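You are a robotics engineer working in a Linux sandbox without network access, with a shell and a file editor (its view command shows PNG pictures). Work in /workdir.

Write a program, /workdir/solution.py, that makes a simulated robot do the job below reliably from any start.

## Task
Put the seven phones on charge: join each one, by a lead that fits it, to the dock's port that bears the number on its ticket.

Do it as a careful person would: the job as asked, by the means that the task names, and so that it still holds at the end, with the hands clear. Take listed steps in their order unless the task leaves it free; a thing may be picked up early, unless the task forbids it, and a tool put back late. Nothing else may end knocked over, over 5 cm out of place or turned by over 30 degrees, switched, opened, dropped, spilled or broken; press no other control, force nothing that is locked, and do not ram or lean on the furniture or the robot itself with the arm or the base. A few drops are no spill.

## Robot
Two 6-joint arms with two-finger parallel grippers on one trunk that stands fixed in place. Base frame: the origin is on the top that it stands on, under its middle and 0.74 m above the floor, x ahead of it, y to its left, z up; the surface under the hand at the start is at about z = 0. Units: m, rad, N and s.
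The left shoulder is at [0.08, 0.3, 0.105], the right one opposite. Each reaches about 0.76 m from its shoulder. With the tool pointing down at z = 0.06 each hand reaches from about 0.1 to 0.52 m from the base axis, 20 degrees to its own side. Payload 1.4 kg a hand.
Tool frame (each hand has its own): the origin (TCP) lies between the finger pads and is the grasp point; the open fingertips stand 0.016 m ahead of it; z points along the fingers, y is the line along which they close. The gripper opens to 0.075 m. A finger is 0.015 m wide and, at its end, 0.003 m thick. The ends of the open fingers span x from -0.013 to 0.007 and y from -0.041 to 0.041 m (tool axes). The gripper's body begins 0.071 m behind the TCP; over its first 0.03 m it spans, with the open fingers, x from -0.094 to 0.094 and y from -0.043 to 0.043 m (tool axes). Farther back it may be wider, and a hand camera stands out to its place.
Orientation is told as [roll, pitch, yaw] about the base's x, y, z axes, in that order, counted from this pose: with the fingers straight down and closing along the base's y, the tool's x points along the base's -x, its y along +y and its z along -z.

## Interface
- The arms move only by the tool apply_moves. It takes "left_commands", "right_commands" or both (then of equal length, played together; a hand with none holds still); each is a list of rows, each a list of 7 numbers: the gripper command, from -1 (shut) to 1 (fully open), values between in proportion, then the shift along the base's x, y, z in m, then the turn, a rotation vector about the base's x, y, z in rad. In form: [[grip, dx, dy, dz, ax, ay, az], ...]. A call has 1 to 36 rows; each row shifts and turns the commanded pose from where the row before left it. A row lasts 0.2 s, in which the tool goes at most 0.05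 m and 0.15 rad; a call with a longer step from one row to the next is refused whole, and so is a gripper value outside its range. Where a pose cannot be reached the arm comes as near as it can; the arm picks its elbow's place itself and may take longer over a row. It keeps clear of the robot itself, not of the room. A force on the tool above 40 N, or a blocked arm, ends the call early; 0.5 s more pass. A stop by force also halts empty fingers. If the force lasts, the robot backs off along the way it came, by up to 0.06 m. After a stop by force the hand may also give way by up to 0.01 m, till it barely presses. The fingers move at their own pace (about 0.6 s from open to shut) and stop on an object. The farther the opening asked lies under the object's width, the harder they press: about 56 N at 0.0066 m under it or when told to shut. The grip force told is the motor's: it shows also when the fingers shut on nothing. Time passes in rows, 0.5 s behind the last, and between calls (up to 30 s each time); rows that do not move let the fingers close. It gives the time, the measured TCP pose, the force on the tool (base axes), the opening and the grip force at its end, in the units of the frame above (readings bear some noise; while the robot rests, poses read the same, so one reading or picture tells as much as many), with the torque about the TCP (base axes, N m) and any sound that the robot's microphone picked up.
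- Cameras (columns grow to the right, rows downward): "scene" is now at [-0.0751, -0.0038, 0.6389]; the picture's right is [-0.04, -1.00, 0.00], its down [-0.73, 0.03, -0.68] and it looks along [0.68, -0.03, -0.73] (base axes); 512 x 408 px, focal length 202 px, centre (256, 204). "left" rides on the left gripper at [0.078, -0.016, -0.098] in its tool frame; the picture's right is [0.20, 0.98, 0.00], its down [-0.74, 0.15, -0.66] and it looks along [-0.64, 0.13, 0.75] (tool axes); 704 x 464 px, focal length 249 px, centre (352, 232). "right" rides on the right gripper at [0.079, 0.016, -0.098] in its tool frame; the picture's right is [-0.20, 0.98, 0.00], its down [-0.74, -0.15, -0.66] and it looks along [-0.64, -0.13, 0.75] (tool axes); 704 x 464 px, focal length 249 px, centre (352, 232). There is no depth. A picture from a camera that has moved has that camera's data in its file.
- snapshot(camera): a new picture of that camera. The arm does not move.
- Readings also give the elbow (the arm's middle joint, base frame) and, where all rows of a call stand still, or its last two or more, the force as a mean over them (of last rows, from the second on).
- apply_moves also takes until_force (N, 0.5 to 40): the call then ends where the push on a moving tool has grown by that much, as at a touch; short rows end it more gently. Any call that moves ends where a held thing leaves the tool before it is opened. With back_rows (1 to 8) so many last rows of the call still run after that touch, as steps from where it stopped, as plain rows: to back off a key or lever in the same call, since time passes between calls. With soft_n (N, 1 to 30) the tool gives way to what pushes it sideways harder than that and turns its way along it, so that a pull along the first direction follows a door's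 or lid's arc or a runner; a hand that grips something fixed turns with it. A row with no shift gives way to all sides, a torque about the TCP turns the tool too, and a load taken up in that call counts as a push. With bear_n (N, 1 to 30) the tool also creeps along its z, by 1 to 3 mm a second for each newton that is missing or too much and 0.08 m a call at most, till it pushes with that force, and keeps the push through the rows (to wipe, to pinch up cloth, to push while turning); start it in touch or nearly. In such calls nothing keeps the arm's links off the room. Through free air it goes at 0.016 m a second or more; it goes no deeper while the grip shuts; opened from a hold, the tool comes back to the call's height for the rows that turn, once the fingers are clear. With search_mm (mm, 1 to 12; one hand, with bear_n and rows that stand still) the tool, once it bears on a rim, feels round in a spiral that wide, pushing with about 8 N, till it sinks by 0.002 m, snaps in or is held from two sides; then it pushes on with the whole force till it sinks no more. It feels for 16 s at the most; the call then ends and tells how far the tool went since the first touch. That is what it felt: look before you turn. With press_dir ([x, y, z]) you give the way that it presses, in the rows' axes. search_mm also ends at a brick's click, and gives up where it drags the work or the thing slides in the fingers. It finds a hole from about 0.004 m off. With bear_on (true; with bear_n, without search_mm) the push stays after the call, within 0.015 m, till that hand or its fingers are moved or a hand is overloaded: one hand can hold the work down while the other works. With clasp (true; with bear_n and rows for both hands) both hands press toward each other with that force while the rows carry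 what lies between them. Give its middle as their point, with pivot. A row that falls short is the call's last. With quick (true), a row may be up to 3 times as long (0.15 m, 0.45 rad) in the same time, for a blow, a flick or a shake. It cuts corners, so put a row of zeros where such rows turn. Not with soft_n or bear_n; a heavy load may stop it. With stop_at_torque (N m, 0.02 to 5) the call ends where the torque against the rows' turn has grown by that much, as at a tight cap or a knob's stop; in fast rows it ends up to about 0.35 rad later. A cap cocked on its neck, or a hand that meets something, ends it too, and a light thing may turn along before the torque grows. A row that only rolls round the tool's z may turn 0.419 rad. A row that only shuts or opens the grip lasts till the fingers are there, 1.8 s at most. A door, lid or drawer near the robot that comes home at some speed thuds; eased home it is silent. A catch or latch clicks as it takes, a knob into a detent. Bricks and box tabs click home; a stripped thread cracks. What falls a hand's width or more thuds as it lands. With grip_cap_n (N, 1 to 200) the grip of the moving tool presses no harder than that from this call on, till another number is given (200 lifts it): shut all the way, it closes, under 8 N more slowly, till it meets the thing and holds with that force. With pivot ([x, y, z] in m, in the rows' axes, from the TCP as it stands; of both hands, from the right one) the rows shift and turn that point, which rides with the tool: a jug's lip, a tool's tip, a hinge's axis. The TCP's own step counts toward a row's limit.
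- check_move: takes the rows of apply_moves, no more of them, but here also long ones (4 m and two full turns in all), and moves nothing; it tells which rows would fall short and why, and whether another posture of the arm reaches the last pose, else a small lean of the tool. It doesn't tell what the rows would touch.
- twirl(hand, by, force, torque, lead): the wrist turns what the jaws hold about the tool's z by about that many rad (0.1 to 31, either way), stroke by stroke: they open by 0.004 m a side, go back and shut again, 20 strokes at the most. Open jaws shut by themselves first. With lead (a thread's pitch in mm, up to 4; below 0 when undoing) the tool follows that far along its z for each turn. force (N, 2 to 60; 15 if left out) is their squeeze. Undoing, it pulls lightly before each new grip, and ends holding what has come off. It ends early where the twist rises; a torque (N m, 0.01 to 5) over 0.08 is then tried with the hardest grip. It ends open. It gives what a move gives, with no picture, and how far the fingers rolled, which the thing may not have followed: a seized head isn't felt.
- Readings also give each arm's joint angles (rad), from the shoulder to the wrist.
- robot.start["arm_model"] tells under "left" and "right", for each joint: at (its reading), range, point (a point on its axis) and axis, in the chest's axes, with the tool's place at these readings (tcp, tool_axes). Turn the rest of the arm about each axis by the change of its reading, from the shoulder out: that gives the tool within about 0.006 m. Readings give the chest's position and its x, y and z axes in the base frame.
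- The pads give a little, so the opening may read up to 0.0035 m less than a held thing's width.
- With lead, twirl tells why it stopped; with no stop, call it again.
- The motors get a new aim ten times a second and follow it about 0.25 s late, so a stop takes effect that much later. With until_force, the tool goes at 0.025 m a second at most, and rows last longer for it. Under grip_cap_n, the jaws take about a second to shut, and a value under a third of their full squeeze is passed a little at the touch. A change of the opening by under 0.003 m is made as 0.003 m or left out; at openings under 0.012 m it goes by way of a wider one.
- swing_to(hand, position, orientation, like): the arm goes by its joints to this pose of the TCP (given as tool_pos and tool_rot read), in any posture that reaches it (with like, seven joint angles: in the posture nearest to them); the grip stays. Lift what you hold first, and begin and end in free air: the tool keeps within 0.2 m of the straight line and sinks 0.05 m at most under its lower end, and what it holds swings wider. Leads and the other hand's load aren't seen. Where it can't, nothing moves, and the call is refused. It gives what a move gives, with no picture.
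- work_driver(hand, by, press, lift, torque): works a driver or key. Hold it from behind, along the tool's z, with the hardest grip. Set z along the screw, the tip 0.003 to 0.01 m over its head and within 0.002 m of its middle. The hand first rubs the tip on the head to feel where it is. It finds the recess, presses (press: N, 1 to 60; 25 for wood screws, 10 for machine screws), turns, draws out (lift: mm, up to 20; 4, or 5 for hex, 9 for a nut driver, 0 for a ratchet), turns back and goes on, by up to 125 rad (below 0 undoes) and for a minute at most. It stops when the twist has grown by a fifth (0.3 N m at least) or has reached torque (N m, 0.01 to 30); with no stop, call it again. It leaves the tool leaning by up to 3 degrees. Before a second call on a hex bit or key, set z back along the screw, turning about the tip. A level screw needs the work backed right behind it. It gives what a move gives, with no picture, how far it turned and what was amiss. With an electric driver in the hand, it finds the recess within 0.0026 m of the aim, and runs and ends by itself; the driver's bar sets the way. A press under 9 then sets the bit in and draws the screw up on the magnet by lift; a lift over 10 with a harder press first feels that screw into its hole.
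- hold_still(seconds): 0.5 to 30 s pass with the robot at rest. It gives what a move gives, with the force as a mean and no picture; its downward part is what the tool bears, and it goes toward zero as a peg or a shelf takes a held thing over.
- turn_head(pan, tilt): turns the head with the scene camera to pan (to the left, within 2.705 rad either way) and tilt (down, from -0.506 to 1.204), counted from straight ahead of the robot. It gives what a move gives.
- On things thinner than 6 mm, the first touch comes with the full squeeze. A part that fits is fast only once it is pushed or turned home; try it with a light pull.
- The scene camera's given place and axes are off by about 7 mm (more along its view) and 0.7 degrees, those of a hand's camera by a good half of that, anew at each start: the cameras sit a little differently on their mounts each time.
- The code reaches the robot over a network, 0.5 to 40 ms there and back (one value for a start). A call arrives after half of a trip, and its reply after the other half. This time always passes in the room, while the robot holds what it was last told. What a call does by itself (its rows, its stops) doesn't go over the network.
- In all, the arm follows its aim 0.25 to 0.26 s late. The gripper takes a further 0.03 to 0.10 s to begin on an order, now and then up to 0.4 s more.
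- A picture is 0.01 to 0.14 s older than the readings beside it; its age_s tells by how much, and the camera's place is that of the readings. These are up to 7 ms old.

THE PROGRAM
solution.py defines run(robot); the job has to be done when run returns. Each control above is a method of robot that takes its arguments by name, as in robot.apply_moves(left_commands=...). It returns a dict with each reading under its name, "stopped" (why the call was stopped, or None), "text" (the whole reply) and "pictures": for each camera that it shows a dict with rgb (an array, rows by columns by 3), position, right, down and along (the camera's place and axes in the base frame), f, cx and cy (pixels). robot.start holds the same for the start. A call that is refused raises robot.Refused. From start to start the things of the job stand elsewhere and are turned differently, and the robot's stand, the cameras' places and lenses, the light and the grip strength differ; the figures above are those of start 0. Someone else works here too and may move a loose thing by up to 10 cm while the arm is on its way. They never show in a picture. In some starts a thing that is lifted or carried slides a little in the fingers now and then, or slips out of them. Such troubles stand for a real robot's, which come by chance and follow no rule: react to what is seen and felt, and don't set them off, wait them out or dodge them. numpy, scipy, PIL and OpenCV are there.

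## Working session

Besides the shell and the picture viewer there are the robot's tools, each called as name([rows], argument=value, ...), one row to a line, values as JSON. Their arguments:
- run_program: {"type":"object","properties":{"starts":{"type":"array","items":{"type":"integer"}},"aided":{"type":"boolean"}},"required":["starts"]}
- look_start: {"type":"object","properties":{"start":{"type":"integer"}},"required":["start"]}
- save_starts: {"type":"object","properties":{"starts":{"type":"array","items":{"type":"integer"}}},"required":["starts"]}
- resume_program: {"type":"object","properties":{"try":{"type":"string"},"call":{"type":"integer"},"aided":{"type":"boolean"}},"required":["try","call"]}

Start 0 reads:
t: 0.0
left_tool_pos: [0.3979, 0.2968, 0.1076]
left_tool_rot: [-0.004, 0.023, 0.002]
left_wrist_force: [-0.1, 0.2, 1.0]
left_torque: [-0.02, -0.06, 0.02]
left_grip_width: 0.0749
left_grip_force: 0.1
left_joint angles: [0.007, 0.452, 0.0, 1.342, 1.37, 1.567, 0.007]
left_elbow: [0.195, 0.299, 0.3431]
right_tool_pos: [0.397, -0.2963, 0.1182]
right_tool_rot: [0.005, 0.039, 0.0]
right_wrist_force: [-0.1, -0.3, 0.7]
right_torque: [-0.02, 0.01, 0.02]
right_grip_width: 0.0749
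right_grip_force: 0.1
right_joint angles: [0.007, 0.466, 0.0, 1.283, 1.431, 1.566, 0.007]
right_elbow: [0.198, -0.299, 0.3411]
chest position: [-0.0001, -0.0002, 0.105]
chest axes: [[1.0, 0.0, 0.0], [0.0, 1.0, 0.0], [0.0, 0.0, 1.0]]
head pan, tilt: [-0.045, 0.824]
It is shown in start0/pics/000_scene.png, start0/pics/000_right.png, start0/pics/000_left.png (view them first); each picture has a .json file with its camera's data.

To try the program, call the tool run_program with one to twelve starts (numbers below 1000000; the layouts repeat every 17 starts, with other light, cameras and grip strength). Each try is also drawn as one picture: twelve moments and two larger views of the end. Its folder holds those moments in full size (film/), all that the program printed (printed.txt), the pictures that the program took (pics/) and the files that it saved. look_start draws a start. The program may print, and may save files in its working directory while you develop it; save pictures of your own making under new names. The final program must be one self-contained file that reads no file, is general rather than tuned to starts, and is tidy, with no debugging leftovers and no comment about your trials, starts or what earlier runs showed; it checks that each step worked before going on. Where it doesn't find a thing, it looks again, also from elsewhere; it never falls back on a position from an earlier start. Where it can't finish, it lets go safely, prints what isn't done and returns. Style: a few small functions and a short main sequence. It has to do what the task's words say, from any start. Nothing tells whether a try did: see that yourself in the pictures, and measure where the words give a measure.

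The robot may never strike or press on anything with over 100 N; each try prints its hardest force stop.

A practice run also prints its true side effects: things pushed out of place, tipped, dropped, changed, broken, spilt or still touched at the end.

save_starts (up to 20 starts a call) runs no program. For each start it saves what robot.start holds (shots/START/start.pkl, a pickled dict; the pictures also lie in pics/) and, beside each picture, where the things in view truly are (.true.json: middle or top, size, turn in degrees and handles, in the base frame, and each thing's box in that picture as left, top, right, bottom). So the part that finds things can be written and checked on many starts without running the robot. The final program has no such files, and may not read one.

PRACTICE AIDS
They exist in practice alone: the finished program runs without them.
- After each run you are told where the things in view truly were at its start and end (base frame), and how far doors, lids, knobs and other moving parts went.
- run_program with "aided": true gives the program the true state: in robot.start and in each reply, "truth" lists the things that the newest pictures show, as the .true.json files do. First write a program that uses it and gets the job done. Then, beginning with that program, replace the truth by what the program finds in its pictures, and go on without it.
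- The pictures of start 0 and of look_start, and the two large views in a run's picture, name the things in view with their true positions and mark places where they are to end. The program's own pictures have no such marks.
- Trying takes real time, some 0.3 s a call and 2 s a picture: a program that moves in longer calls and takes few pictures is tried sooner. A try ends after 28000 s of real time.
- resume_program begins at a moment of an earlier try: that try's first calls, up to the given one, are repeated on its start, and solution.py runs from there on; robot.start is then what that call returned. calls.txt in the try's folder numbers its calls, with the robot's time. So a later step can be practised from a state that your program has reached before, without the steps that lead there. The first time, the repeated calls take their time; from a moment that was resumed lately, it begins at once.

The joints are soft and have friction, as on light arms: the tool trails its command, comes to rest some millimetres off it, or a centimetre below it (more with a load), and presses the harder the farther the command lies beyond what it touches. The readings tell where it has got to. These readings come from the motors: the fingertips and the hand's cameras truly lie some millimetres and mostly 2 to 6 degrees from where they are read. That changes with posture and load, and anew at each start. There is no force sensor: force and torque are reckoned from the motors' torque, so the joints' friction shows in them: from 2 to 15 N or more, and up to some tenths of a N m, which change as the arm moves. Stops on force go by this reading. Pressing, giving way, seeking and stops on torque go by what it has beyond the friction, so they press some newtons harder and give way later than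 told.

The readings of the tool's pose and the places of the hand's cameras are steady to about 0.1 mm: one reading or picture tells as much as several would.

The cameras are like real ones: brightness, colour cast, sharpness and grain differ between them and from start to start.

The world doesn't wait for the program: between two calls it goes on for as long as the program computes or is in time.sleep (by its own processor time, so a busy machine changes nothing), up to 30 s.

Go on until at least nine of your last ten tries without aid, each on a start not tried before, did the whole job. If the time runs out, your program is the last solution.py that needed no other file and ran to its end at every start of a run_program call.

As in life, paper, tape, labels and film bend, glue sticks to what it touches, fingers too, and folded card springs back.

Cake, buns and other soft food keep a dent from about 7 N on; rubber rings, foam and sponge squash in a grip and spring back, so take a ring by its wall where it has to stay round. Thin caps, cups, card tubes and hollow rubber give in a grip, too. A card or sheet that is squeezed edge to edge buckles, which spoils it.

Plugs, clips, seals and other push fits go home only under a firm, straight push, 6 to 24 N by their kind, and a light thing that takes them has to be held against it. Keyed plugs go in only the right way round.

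```bash
cd /workdir && ls -laR . | head -50 && cat start0/pics/*.json; nproc; free -g; python3 -c "import cv2, scipy, numpy; print(cv2.__version__, scipy.__version__, numpy.__version__)"; pip list 2>/dev/null
```

```text
.:
total 16
drwxr-xr-x  4 agent agent 4096 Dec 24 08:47 .
drwxr-xr-x 22 root  root  4096 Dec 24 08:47 ..
drwxr-xr-x  2 agent agent 4096 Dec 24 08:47 pics
drwxr-xr-x  3 agent agent 4096 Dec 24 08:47 start0

./pics:
total 8
drwxr-xr-x 2 agent agent 4096 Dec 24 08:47 .
drwxr-xr-x 4 agent agent 4096 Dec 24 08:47 ..

./start0:
total 12
drwxr-xr-x 3 agent agent 4096 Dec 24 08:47 .
drwxr-xr-x 4 agent agent 4096 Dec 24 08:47 ..
drwxr-xr-x 2 agent agent 4096 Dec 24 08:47 pics

./start0/pics:
total 1172
drwxr-xr-x 2 agent agent   4096 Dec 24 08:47 .
drwxr-xr-x 3 agent agent   4096 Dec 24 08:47 ..
-rw-r--r-- 1 agent agent    197 Jan  1  1970 000_left.json
-rw-r--r-- 1 agent agent 455103 Jan  1  1970 000_left.png
-rw-r--r-- 1 agent agent    200 Jan  1  1970 000_right.json
-rw-r--r-- 1 agent agent 412586 Jan  1  1970 000_right.png
-rw-r--r-- 1 agent agent    200 Jan  1  1970 000_scene.json
-rw-r--r-- 1 agent agent 305958 Jan  1  1970 000_scene.png
{"position": [0.3213, 0.2808, 0.2069], "right": [-0.2044, 0.9789, 0.0014], "down": [0.7529, 0.1563, 0.6393], "along": [0.6256, 0.1316, -0.769], "f": 249.0, "cx": 352.0, "cy": 232.0, "age_s": 0.019}{"position": [0.3231, -0.2804, 0.2192], "right": [0.2026, 0.9792, -0.0026], "down": [0.7628, -0.1561, 0.6275], "along": [0.614, -0.1292, -0.7786], "f": 249.0, "cx": 352.0, "cy": 232.0, "age_s": 0.026}{"position": [-0.0751, -0.0038, 0.6389], "right": [-0.0448, -0.999, 0.0], "down": [-0.7335, 0.0329, -0.6789], "along": [0.6782, -0.0304, -0.7343], "f": 202.5, "cx": 256.0, "cy": 204.0, "age_s": 0.048}2
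               total        used        free      shared  buff/cache   available
Mem:               3           0           3           0           0           3
Swap:              0           0           0
4.12.0 1.16.1 2.3.5
```

View /workdir/start0/pics/000_scene.png

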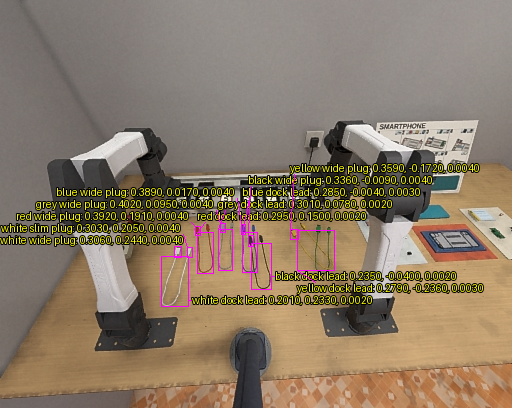

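View /workdir/start0/pics/000_right.png

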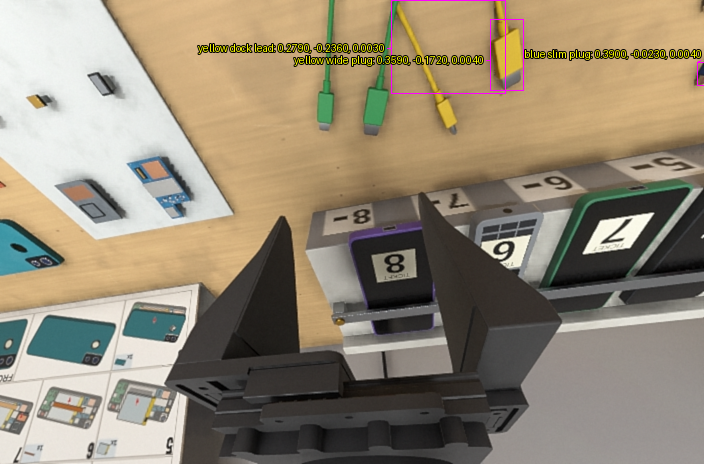

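View /workdir/start0/pics/000_left.png

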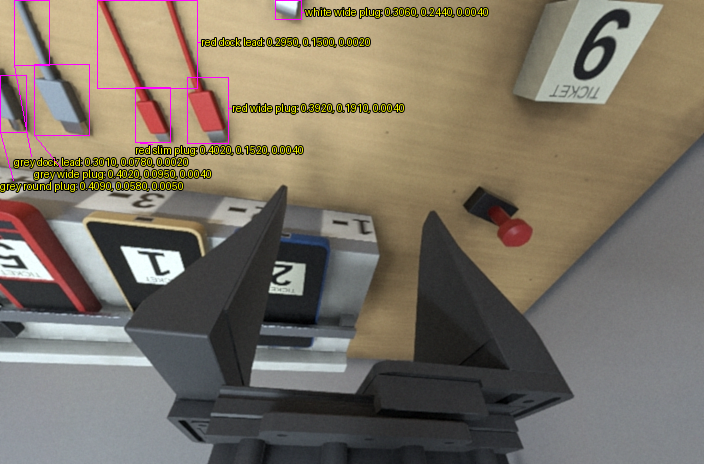

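save_starts(starts=[0,1,2,3,4,5,6,7,8,9,10,11,12,13,14,15,16])

```text
shots/0: start.pkl, pics/000_scene.true.json, pics/000_right.true.json, pics/000_left.true.json
shots/1: start.pkl, pics/000_scene.true.json, pics/000_right.true.json, pics/000_left.true.json
shots/2: start.pkl, pics/000_scene.true.json, pics/000_right.true.json, pics/000_left.true.json
shots/3: start.pkl, pics/000_scene.true.json, pics/000_right.true.json, pics/000_left.true.json
shots/4: start.pkl, pics/000_scene.true.json, pics/000_right.true.json, pics/000_left.true.json
shots/5: start.pkl, pics/000_scene.true.json, pics/000_right.true.json, pics/000_left.true.json
shots/6: start.pkl, pics/000_scene.true.json, pics/000_right.true.json, pics/000_left.true.json
shots/7: start.pkl, pics/000_scene.true.json, pics/000_right.true.json, pics/000_left.true.json
shots/8: start.pkl, pics/000_scene.true.json, pics/000_right.true.json, pics/000_left.true.json
shots/9: start.pkl, pics/000_scene.true.json, pics/000_right.true.json, pics/000_left.true.json
shots/10: start.pkl, pics/000_scene.true.json, pics/000_right.true.json, pics/000_left.true.json
shots/11: start.pkl, pics/000_scene.true.json, pics/000_right.true.json, pics/000_left.true.json
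shots/12: start.pkl, pics/000_scene.true.json, pics/000_right.true.json, pics/000_left.true.json
shots/13: start.pkl, pics/000_scene.true.json, pics/000_right.true.json, pics/000_left.true.json
shots/14: start.pkl, pics/000_scene.true.json, pics/000_right.true.json, pics/000_left.true.json
shots/15: start.pkl, pics/000_scene.true.json, pics/000_right.true.json, pics/000_left.true.json
shots/16: start.pkl, pics/000_scene.true.json, pics/000_right.true.json, pics/000_left.true.json
```

look_start(start=1)

```text
t: 0.0
left_tool_pos: [0.3975, 0.2966, 0.1091]
left_tool_rot: [-0.003, 0.023, 0.002]
left_wrist_force: [0.4, -0.1, -1.0]
left_torque: [0.0, -0.01, 0.03]
left_grip_width: 0.075
left_grip_force: 0.0
left_joint angles: [0.007, 0.45, 0.0, 1.339, 1.375, 1.567, 0.009]
left_elbow: [0.1949, 0.2991, 0.343]
right_tool_pos: [0.3975, -0.2966, 0.1175]
right_tool_rot: [0.004, 0.037, 0.0]
right_wrist_force: [-1.1, -0.2, -0.4]
right_torque: [0.0, 0.02, -0.01]
right_grip_width: 0.075
right_grip_force: 0.1
right_joint angles: [0.007, 0.464, 0.0, 1.286, 1.426, 1.566, 0.007]
right_elbow: [0.1981, -0.2991, 0.3408]
chest position: [-0.0, -0.0001, 0.1049]
chest axes: [[1.0, 0.0, 0.0], [0.0, 1.0, 0.0], [0.0, 0.0, 1.0]]
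head pan, tilt: [-0.033, 0.93]
pictures: runs/002_start1/pics/000_scene.png, runs/002_start1/pics/000_right.png, runs/002_start1/pics/000_left.png
```

```bash
cd /workdir && ls shots/0/pics; for f in shots/0/pics/*.true.json; do echo $f; cat $f; echo; done; python3 -c "
import pickle
d=pickle.load(open('shots/0/start.pkl','rb'))
for k,v in d.items():
    if k!='pictures': print(k,':',v)
for k,v in d['pictures'].items(): print(k,{a:(b if a!='rgb' else b.shape) for a,b in v.items()})
"
```

```text
000_left.json
000_left.png
000_left.true.json
000_right.json
000_right.png
000_right.true.json
000_scene.json
000_scene.png
000_scene.true.json
shots/0/pics/000_left.true.json
{"time_s": 0.0, "things": [{"name": "white dock lead", "centre": [0.201, 0.233, 0.002], "corners": [[0.283, 0.246, 0.004], [0.133, 0.254, 0.002], [0.13, 0.225, 0.002], [0.283, 0.206, 0.004]], "top_z": 0.004}, {"name": "white wide plug", "centre": [0.306, 0.244, 0.004], "size": [0.016, 0.008, 0.035], "yaw": -95.0, "tilt": 90, "foot_top_z": [0.0, 0.008], "box": [275, 0, 301, 19]}, {"name": "white slim plug", "centre": [0.303, 0.205, 0.004], "size": [0.012, 0.007, 0.028], "yaw": -95.0, "tilt": 90, "foot_top_z": [0.0, 0.007]}, {"name": "red dock lead", "centre": [0.295, 0.15, 0.002], "corners": [[0.382, 0.148, 0.004], [0.369, 0.185, 0.004], [0.225, 0.155, 0.002], [0.235, 0.122, 0.002]], "top_z": 0.004, "box": [97, 0, 197, 88]}, {"name": "red wide plug", "centre": [0.392, 0.191, 0.004], "size": [0.016, 0.008, 0.035], "yaw": -75.0, "tilt": 90, "foot_top_z": [0.0, 0.008], "box": [187, 77, 228, 143]}, {"name": "red slim plug", "centre": [0.402, 0.152, 0.004], "size": [0.012, 0.007, 0.028], "yaw": -78.0, "tilt": 90, "foot_top_z": [0.0, 0.007], "box": [135, 87, 170, 142]}, {"name": "grey dock lead", "centre": [0.301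, 0.078, 0.002], "corners": [[0.388, 0.061, 0.005], [0.379, 0.094, 0.004], [0.235, 0.091, 0.002], [0.237, 0.059, 0.002]], "top_z": 0.005, "box": [14, 0, 49, 65]}, {"name": "grey wide plug", "centre": [0.402, 0.095, 0.004], "size": [0.016, 0.008, 0.035], "yaw": -88.0, "tilt": 90, "foot_top_z": [0.0, 0.008], "box": [34, 64, 89, 135]}, {"name": "grey round plug", "centre": [0.409, 0.058, 0.005], "size": [0.009, 0.009, 0.032], "yaw": -96.0, "tilt": 90, "foot_top_z": [0.0, 0.009], "box": [0, 75, 26, 132]}, {"name": "blue dock lead", "centre": [0.285, -0.004, 0.003], "corners": [[0.37, -0.023, 0.004], [0.366, 0.017, 0.004], [0.221, 0.012, 0.004], [0.22, -0.021, 0.005]], "top_z": 0.005}, {"name": "blue wide plug", "centre": [0.389, 0.017, 0.004], "size": [0.016, 0.008, 0.035], "yaw": -90.0, "tilt": 90, "foot_top_z": [0.0, 0.008]}, {"name": "blue slim plug", "centre": [0.39, -0.023, 0.004], "size": [0.012, 0.007, 0.028], "yaw": -90.0, "tilt": 90, "foot_top_z": [0.0, 0.007]}, {"name": "black dock lead", "centre": [0.235, -0.04, 0.002], "corners": [[0.321, -0.051, 0.004], [0.313, -0.011, 0.004], [0.165, -0.032, 0.002], [0.167, -0.061, 0.002]], "top_z": 0.004}, {"name": "black wide plug", "centre": [0.336, -0.009, 0.004], "size": [0.016, 0.008, 0.035], "yaw": -84.0, "tilt": 90, "foot_top_z": [0.0, 0.008]}, {"name": "yellow dock lead", "centre": [0.279, -0.236, 0.003], "corners": [[0.369, -0.222, 0.005], [0.337, -0.18, 0.004], [0.212, -0.252, 0.006], [0.226, -0.281, 0.004]], "top_z": 0.006}, {"name": "yellow wide plug", "centre": [0.359, -0.172, 0.004], "size": [0.016, 0.008, 0.035], "yaw": -71.0, "tilt": 90, "foot_top_z": [0.0, 0.008]}]}
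shots/0/pics/000_right.true.json
{"time_s": 0.0, "things": [{"name": "white dock lead", "centre": [0.201, 0.233, 0.002], "corners": [[0.283, 0.246, 0.004], [0.133, 0.254, 0.002], [0.13, 0.225, 0.002], [0.283, 0.206, 0.004]], "top_z": 0.004}, {"name": "white wide plug", "centre": [0.306, 0.244, 0.004], "size": [0.016, 0.008, 0.035], "yaw": -95.0, "tilt": 90, "foot_top_z": [0.0, 0.008]}, {"name": "white slim plug", "centre": [0.303, 0.205, 0.004], "size": [0.012, 0.007, 0.028], "yaw": -95.0, "tilt": 90, "foot_top_z": [0.0, 0.007]}, {"name": "red dock lead", "centre": [0.295, 0.15, 0.002], "corners": [[0.382, 0.148, 0.004], [0.369, 0.185, 0.004], [0.225, 0.155, 0.002], [0.235, 0.122, 0.002]], "top_z": 0.004}, {"name": "red wide plug", "centre": [0.392, 0.191, 0.004], "size": [0.016, 0.008, 0.035], "yaw": -75.0, "tilt": 90, "foot_top_z": [0.0, 0.008]}, {"name": "red slim plug", "centre": [0.402, 0.152, 0.004], "size": [0.012, 0.007, 0.028], "yaw": -78.0, "tilt": 90, "foot_top_z": [0.0, 0.007]}, {"name": "grey dock lead", "centre": [0.301, 0.078, 0.002], "corners": [[0.388, 0.061, 0.005], [0.379, 0.094, 0.004], [0.235, 0.091, 0.002], [0.237, 0.059, 0.002]], "top_z": 0.005}, {"name": "grey wide plug", "centre": [0.402, 0.095, 0.004], "size": [0.016, 0.008, 0.035], "yaw": -88.0, "tilt": 90, "foot_top_z": [0.0, 0.008]}, {"name": "grey round plug", "centre": [0.409, 0.058, 0.005], "size": [0.009, 0.009, 0.032], "yaw": -96.0, "tilt": 90, "foot_top_z": [0.0, 0.009]}, {"name": "blue dock lead", "centre": [0.285, -0.004, 0.003], "corners": [[0.37, -0.023, 0.004], [0.366, 0.017, 0.004], [0.221, 0.012, 0.004], [0.22, -0.021, 0.005]], "top_z": 0.005}, {"name": "blue wide plug", "centre": [0.389, 0.017, 0.004], "size": [0.016, 0.008, 0.035], "yaw": -90.0, "tilt": 90, "foot_top_z": [0.0,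 0.008]}, {"name": "blue slim plug", "centre": [0.39, -0.023, 0.004], "size": [0.012, 0.007, 0.028], "yaw": -90.0, "tilt": 90, "foot_top_z": [0.0, 0.007], "box": [697, 62, 704, 85]}, {"name": "black dock lead", "centre": [0.235, -0.04, 0.002], "corners": [[0.321, -0.051, 0.004], [0.313, -0.011, 0.004], [0.165, -0.032, 0.002], [0.167, -0.061, 0.002]], "top_z": 0.004}, {"name": "black wide plug", "centre": [0.336, -0.009, 0.004], "size": [0.016, 0.008, 0.035], "yaw": -84.0, "tilt": 90, "foot_top_z": [0.0, 0.008]}, {"name": "yellow dock lead", "centre": [0.279, -0.236, 0.003], "corners": [[0.369, -0.222, 0.005], [0.337, -0.18, 0.004], [0.212, -0.252, 0.006], [0.226, -0.281, 0.004]], "top_z": 0.006, "box": [391, 0, 505, 93]}, {"name": "yellow wide plug", "centre": [0.359, -0.172, 0.004], "size": [0.016, 0.008, 0.035], "yaw": -71.0, "tilt": 90, "foot_top_z": [0.0, 0.008], "box": [490, 19, 523, 90]}]}
shots/0/pics/000_scene.true.json
{"time_s": 0.0, "things": [{"name": "white dock lead", "centre": [0.201, 0.233, 0.002], "corners": [[0.283, 0.246, 0.004], [0.133, 0.254, 0.002], [0.13, 0.225, 0.002], [0.283, 0.206, 0.004]], "top_z": 0.004, "box": [161, 256, 188, 306]}, {"name": "white wide plug", "centre": [0.306, 0.244, 0.004], "size": [0.016, 0.008, 0.035], "yaw": -95.0, "tilt": 90, "foot_top_z": [0.0, 0.008], "box": [174, 246, 181, 257]}, {"name": "white slim plug", "centre": [0.303, 0.205, 0.004], "size": [0.012, 0.007, 0.028], "yaw": -95.0, "tilt": 90, "foot_top_z": [0.0, 0.007], "box": [187, 247, 192, 257]}, {"name": "red dock lead", "centre": [0.295, 0.15, 0.002], "corners": [[0.382, 0.148, 0.004], [0.369, 0.185, 0.004], [0.225, 0.155, 0.002], [0.235, 0.122, 0.002]], "top_z": 0.004, "box": [197, 232, 213, 273]}, {"name": "red wide plug", "centre": [0.392, 0.191, 0.004], "size":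 [0.016, 0.008, 0.035], "yaw": -75.0, "tilt": 90, "foot_top_z": [0.0, 0.008], "box": [195, 226, 200, 235]}, {"name": "red slim plug", "centre": [0.402, 0.152, 0.004], "size": [0.012, 0.007, 0.028], "yaw": -78.0, "tilt": 90, "foot_top_z": [0.0, 0.007]}, {"name": "grey dock lead", "centre": [0.301, 0.078, 0.002], "corners": [[0.388, 0.061, 0.005], [0.379, 0.094, 0.004], [0.235, 0.091, 0.002], [0.237, 0.059, 0.002]], "top_z": 0.005, "box": [218, 229, 232, 270]}, {"name": "grey wide plug", "centre": [0.402, 0.095, 0.004], "size": [0.016, 0.008, 0.035], "yaw": -88.0, "tilt": 90, "foot_top_z": [0.0, 0.008], "box": [220, 223, 225, 232]}, {"name": "grey round plug", "centre": [0.409, 0.058, 0.005], "size": [0.009, 0.009, 0.032], "yaw": -96.0, "tilt": 90, "foot_top_z": [0.0, 0.009]}, {"name": "blue dock lead", "centre": [0.285, -0.004, 0.003], "corners": [[0.37, -0.023, 0.004], [0.366, 0.017, 0.004], [0.221, 0.012, 0.004], [0.22, -0.021, 0.005]], "top_z": 0.005, "box": [242, 232, 257, 272]}, {"name": "blue wide plug", "centre": [0.389, 0.017, 0.004], "size": [0.016, 0.008, 0.035], "yaw": -90.0, "tilt": 90, "foot_top_z": [0.0, 0.008], "box": [241, 224, 245, 234]}, {"name": "blue slim plug", "centre": [0.39, -0.023, 0.004], "size": [0.012, 0.007, 0.028], "yaw": -90.0, "tilt": 90, "foot_top_z": [0.0, 0.007]}, {"name": "black dock lead", "centre": [0.235, -0.04, 0.002], "corners": [[0.321, -0.051, 0.004], [0.313, -0.011, 0.004], [0.165, -0.032, 0.002], [0.167, -0.061, 0.002]], "top_z": 0.004, "box": [251, 243, 271, 289]}, {"name": "black wide plug", "centre": [0.336, -0.009, 0.004], "size": [0.016, 0.008, 0.035], "yaw": -84.0, "tilt": 90, "foot_top_z": [0.0, 0.008], "box": [248, 235, 253, 246]}, {"name": "yellow dock lead", "centre": [0.279, -0.236, 0.003], "corners": [[0.369, -0.222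, 0.005], [0.337, -0.18, 0.004], [0.212, -0.252, 0.006], [0.226, -0.281, 0.004]], "top_z": 0.006, "box": [297, 230, 334, 270]}, {"name": "yellow wide plug", "centre": [0.359, -0.172, 0.004], "size": [0.016, 0.008, 0.035], "yaw": -71.0, "tilt": 90, "foot_top_z": [0.0, 0.008], "box": [290, 229, 298, 239]}]}
stopped : None
text : t: 0.0
left_tool_pos: [0.3979, 0.2968, 0.1076]
left_tool_rot: [-0.004, 0.023, 0.002]
left_wrist_force: [-0.1, 0.2, 1.0]
left_torque: [-0.02, -0.06, 0.02]
left_grip_width: 0.0749
left_grip_force: 0.1
left_joint angles: [0.007, 0.452, 0.0, 1.342, 1.37, 1.567, 0.007]
left_elbow: [0.195, 0.299, 0.3431]
right_tool_pos: [0.397, -0.2963, 0.1182]
right_tool_rot: [0.005, 0.039, 0.0]
right_wrist_force: [-0.1, -0.3, 0.7]
right_torque: [-0.02, 0.01, 0.02]
right_grip_width: 0.0749
right_grip_force: 0.1
right_joint angles: [0.007, 0.466, 0.0, 1.283, 1.431, 1.566, 0.007]
right_elbow: [0.198, -0.299, 0.3411]
chest position: [-0.0001, -0.0002, 0.105]
chest axes: [[1.0, 0.0, 0.0], [0.0, 1.0, 0.0], [0.0, 0.0, 1.0]]
head pan, tilt: [-0.045, 0.824]
t : 0.0
left_tool_pos : [0.3979, 0.2968, 0.1076]
left_tool_rot : [-0.004, 0.023, 0.002]
left_wrist_force : [-0.1, 0.2, 1.0]
left_torque : [-0.02, -0.06, 0.02]
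left_grip_width : 0.0749
left_grip_force : 0.1
left_joint angles : [0.007, 0.452, 0.0, 1.342, 1.37, 1.567, 0.007]
left_elbow : [0.195, 0.299, 0.3431]
right_tool_pos : [0.397, -0.2963, 0.1182]
right_tool_rot : [0.005, 0.039, 0.0]
right_wrist_force : [-0.1, -0.3, 0.7]
right_torque : [-0.02, 0.01, 0.02]
right_grip_width : 0.0749
right_grip_force : 0.1
right_joint angles : [0.007, 0.466, 0.0, 1.283, 1.431, 1.566, 0.007]
right_elbow : [0.198, -0.299, 0.3411]
chest position : [-0.0001, -0.0002, 0.105]
chest axes : [[1.0, 0.0, 0.0], [0.0, 1.0, 0.0], [0.0, 0.0, 1.0]]
head pan, tilt : [-0.045, 0.824]
arm_model : {'left': {'at': [0.00663, 0.45169, 0.0, 1.34251, 1.37061, 1.56713, 0.0075], 'range': [[-2.58309, 3.01942], [-1.53589, 2.05949], [0.0, 0.0], [0.03491, 3.05433], [-1.53589, 1.53589], [0.03491, 3.10669], [-2.05949, 2.05949]], 'point': [[0.06, 0.3, -0.0409], [0.08, 0.2998, 0.0], [0.08, 0.2998, 0.0], [0.1952, 0.2991, 0.2376], [0.4474, 0.2974, 0.2418], [0.4852, 0.2972, 0.1669], [0.4449, 0.2973, 0.1325]], 'axis': [[0.0, 0.0, -1.0], [0.0066, 1.0, 0.0], [0.0, 0.0, 0.0], [0.0066, 1.0, 0.0], [0.0066, 1.0, 0.0], [0.9997, -0.0066, -0.0233], [0.0234, 0.0035, 0.9997]], 'slides': [False, False, False, False, False, False, False], 'tcp': [0.3978, 0.2968, 0.0026], 'tool_axes': [[-0.9997, -0.0009, 0.0234], [-0.001, 1.0, -0.0034], [-0.0234, -0.0035, -0.9997]]}, 'right': {'at': [0.00733, 0.46548, 0.0, 1.28299, 1.43187, 1.56556, 0.00768], 'range': [[-2.58309, 3.01942], [-1.53589, 2.05949], [0.0, 0.0], [0.03491, 3.05433], [-1.53589, 1.53589], [0.03491, 3.10669], [-2.05949, 2.05949]], 'point': [[0.06, -0.3, -0.0409], [0.08, -0.2998, 0.0], [0.08, -0.2998, 0.0], [0.1985, -0.299, 0.2359], [0.4502, -0.2971, 0.2517], [0.4868, -0.2969, 0.1762], [0.446, -0.297, 0.1425]], 'axis': [[0.0, 0.0, 1.0], [-0.0073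, 1.0, 0.0], [0.0, 0.0, 0.0], [-0.0073, 1.0, 0.0], [-0.0073, 1.0, 0.0], [-0.9992, -0.0073, 0.0387], [-0.0387, 0.005, -0.9992]], 'slides': [False, False, False, False, False, False, False], 'tcp': [0.397, -0.2963, 0.0133], 'tool_axes': [[-0.9993, 0.0003, 0.0387], [0.0005, 1.0, 0.005], [-0.0387, 0.005, -0.9992]]}}
scene {'position': array([-0.0751, -0.0038,  0.6389]), 'right': array([-0.0448, -0.999 ,  0.    ]), 'down': array([-0.7335,  0.0329, -0.6789]), 'along': array([ 0.6782, -0.0304, -0.7343]), 'f': 202.5, 'cx': 256.0, 'cy': 204.0, 'age_s': 0.048, 'rgb': (408, 512, 3)}
right {'position': array([ 0.3231, -0.2804,  0.2192]), 'right': array([ 0.2026,  0.9792, -0.0026]), 'down': array([ 0.7628, -0.1561,  0.6275]), 'along': array([ 0.614 , -0.1292, -0.7786]), 'f': 249.0, 'cx': 352.0, 'cy': 232.0, 'age_s': 0.026, 'rgb': (464, 704, 3)}
left {'position': array([0.3213, 0.2808, 0.2069]), 'right': array([-0.2044,  0.9789,  0.0014]), 'down': array([0.7529, 0.1563, 0.6393]), 'along': array([ 0.6256,  0.1316, -0.769 ]), 'f': 249.0, 'cx': 352.0, 'cy': 232.0, 'age_s': 0.019, 'rgb': (464, 704, 3)}
```

View /workdir/runs/002_start1/pics/000_scene.png

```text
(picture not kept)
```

View /workdir/runs/002_start1/pics/000_right.png

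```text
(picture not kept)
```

View /workdir/runs/002_start1/pics/000_left.png

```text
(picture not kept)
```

```bash
cd /workdir && mkdir -p tmp && cat > tmp/mont.py <<'E'
import pickle, numpy as np, cv2
S=[pickle.load(open(f'shots/{i}/start.pkl','rb')) for i in range(17)]
def mont(ims,c):
    while len(ims)%c: ims.append(np.zeros_like(ims[0]))
    return np.vstack([np.hstack(ims[i:i+c]) for i in range(0,len(ims),c)])
for k in range(3):
    ims=[]
    for i in range(6*k,min(17,6*k+6)):
        im=S[i]['pictures']['scene']['rgb'][100:350,70:440,::-1]
        im=cv2.resize(im,None,fx=2.5,fy=2.5,interpolation=cv2.INTER_CUBIC)
        cv2.putText(im,str(i),(10,30),0,1,(0,255,255),2)
        ims.append(im)
    cv2.imwrite(f'tmp/scene{k}.png',mont(ims,2))
for k in range(3):
    ims=[]
    for i in range(6*k,min(17,6*k+6)):
        for h in ('left','right'):
            im=np.ascontiguousarray(S[i]['pictures'][h]['rgb'][::-1,::-1,::-1][100:])
            cv2.putText(im,str(i),(10,30),0,1,(0,255,255),2)
            ims.append(im)
    cv2.imwrite(f'tmp/hand{k}.png',mont(ims,2))
for s in S: print(s['head pan, tilt'], s['pictures']['scene']['position'], [ (s['pictures'][c]['f'],s['pictures'][c]['cx']) for c in s['pictures']], s['left_tool_pos'])
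E
python3 tmp/mont.py
```

```text
[-0.045, 0.824] [-0.0751 -0.0038  0.6389] [(202.5, 256.0), (249.0, 352.0), (249.0, 352.0)] [0.3979, 0.2968, 0.1076]
[-0.033, 0.93] [-0.0746 -0.0029  0.6215] [(236.7, 256.0), (249.0, 352.0), (249.0, 352.0)] [0.3975, 0.2966, 0.1091]
[0.119, 0.915] [-0.0808  0.0094  0.6315] [(213.1, 256.0), (249.0, 352.0), (249.0, 352.0)] [0.3951, 0.2967, 0.1121]
[0.225, 1.004] [-0.0879  0.0165  0.6247] [(247.4, 256.0), (249.0, 352.0), (249.0, 352.0)] [0.3975, 0.2968, 0.1099]
[0.002, 0.946] [-8.23e-02  2.00e-04  6.29e-01] [(216.9, 256.0), (249.0, 352.0), (249.0, 352.0)] [0.398, 0.2966, 0.1092]
[-0.148, 0.81] [-0.0752 -0.0126  0.6401] [(211.0, 256.0), (249.0, 352.0), (249.0, 352.0)] [0.396, 0.2963, 0.1096]
[-0.098, 0.953] [-0.083  -0.0075  0.6285] [(265.4, 256.0), (249.0, 352.0), (249.0, 352.0)] [0.3976, 0.2965, 0.1021]
[-0.159, 0.883] [-0.0794 -0.013   0.6341] [(265.0, 256.0), (249.0, 352.0), (249.0, 352.0)] [0.3929, 0.2964, 0.1108]
[-0.056, 0.834] [-0.0756 -0.0047  0.6381] [(204.2, 256.0), (249.0, 352.0), (249.0, 352.0)] [0.3981, 0.2967, 0.1154]
[-0.115, 0.841] [-0.0766 -0.0097  0.6374] [(230.3, 256.0), (249.0, 352.0), (249.0, 352.0)] [0.3961, 0.2967, 0.1015]
[0.024, 0.922] [-0.0786  0.002   0.628 ] [(229.6, 256.0), (249.0, 352.0), (249.0, 352.0)] [0.398, 0.2966, 0.1169]
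[0.14, 0.929] [-0.082   0.011   0.6303] [(194.7, 256.0), (249.0, 352.0), (249.0, 352.0)] [0.3976, 0.2965, 0.1097]
[-0.058, 1.009] [-0.0866 -0.0042  0.6243] [(235.3, 256.0), (249.0, 352.0), (249.0, 352.0)] [0.3971, 0.2965, 0.1102]
[0.089, 0.915] [-0.0806  0.0071  0.6314] [(236.6, 256.0), (249.0, 352.0), (249.0, 352.0)] [0.3977, 0.2965, 0.1104]
[0.075, 0.986] [-0.0852  0.0056  0.6259] [(204.3, 256.0), (249.0, 352.0), (249.0, 352.0)] [0.3967, 0.2965, 0.11]
[0.045, 0.853] [-0.0767  0.0038  0.6364] [(227.7, 256.0), (249.0, 352.0), (249.0, 352.0)] [0.3985, 0.2971, 0.1091]
[0.019, 0.874] [-0.0779  0.0016  0.6347] [(194.3, 256.0), (249.0, 352.0), (249.0, 352.0)] [0.3957, 0.2967, 0.1111]
```

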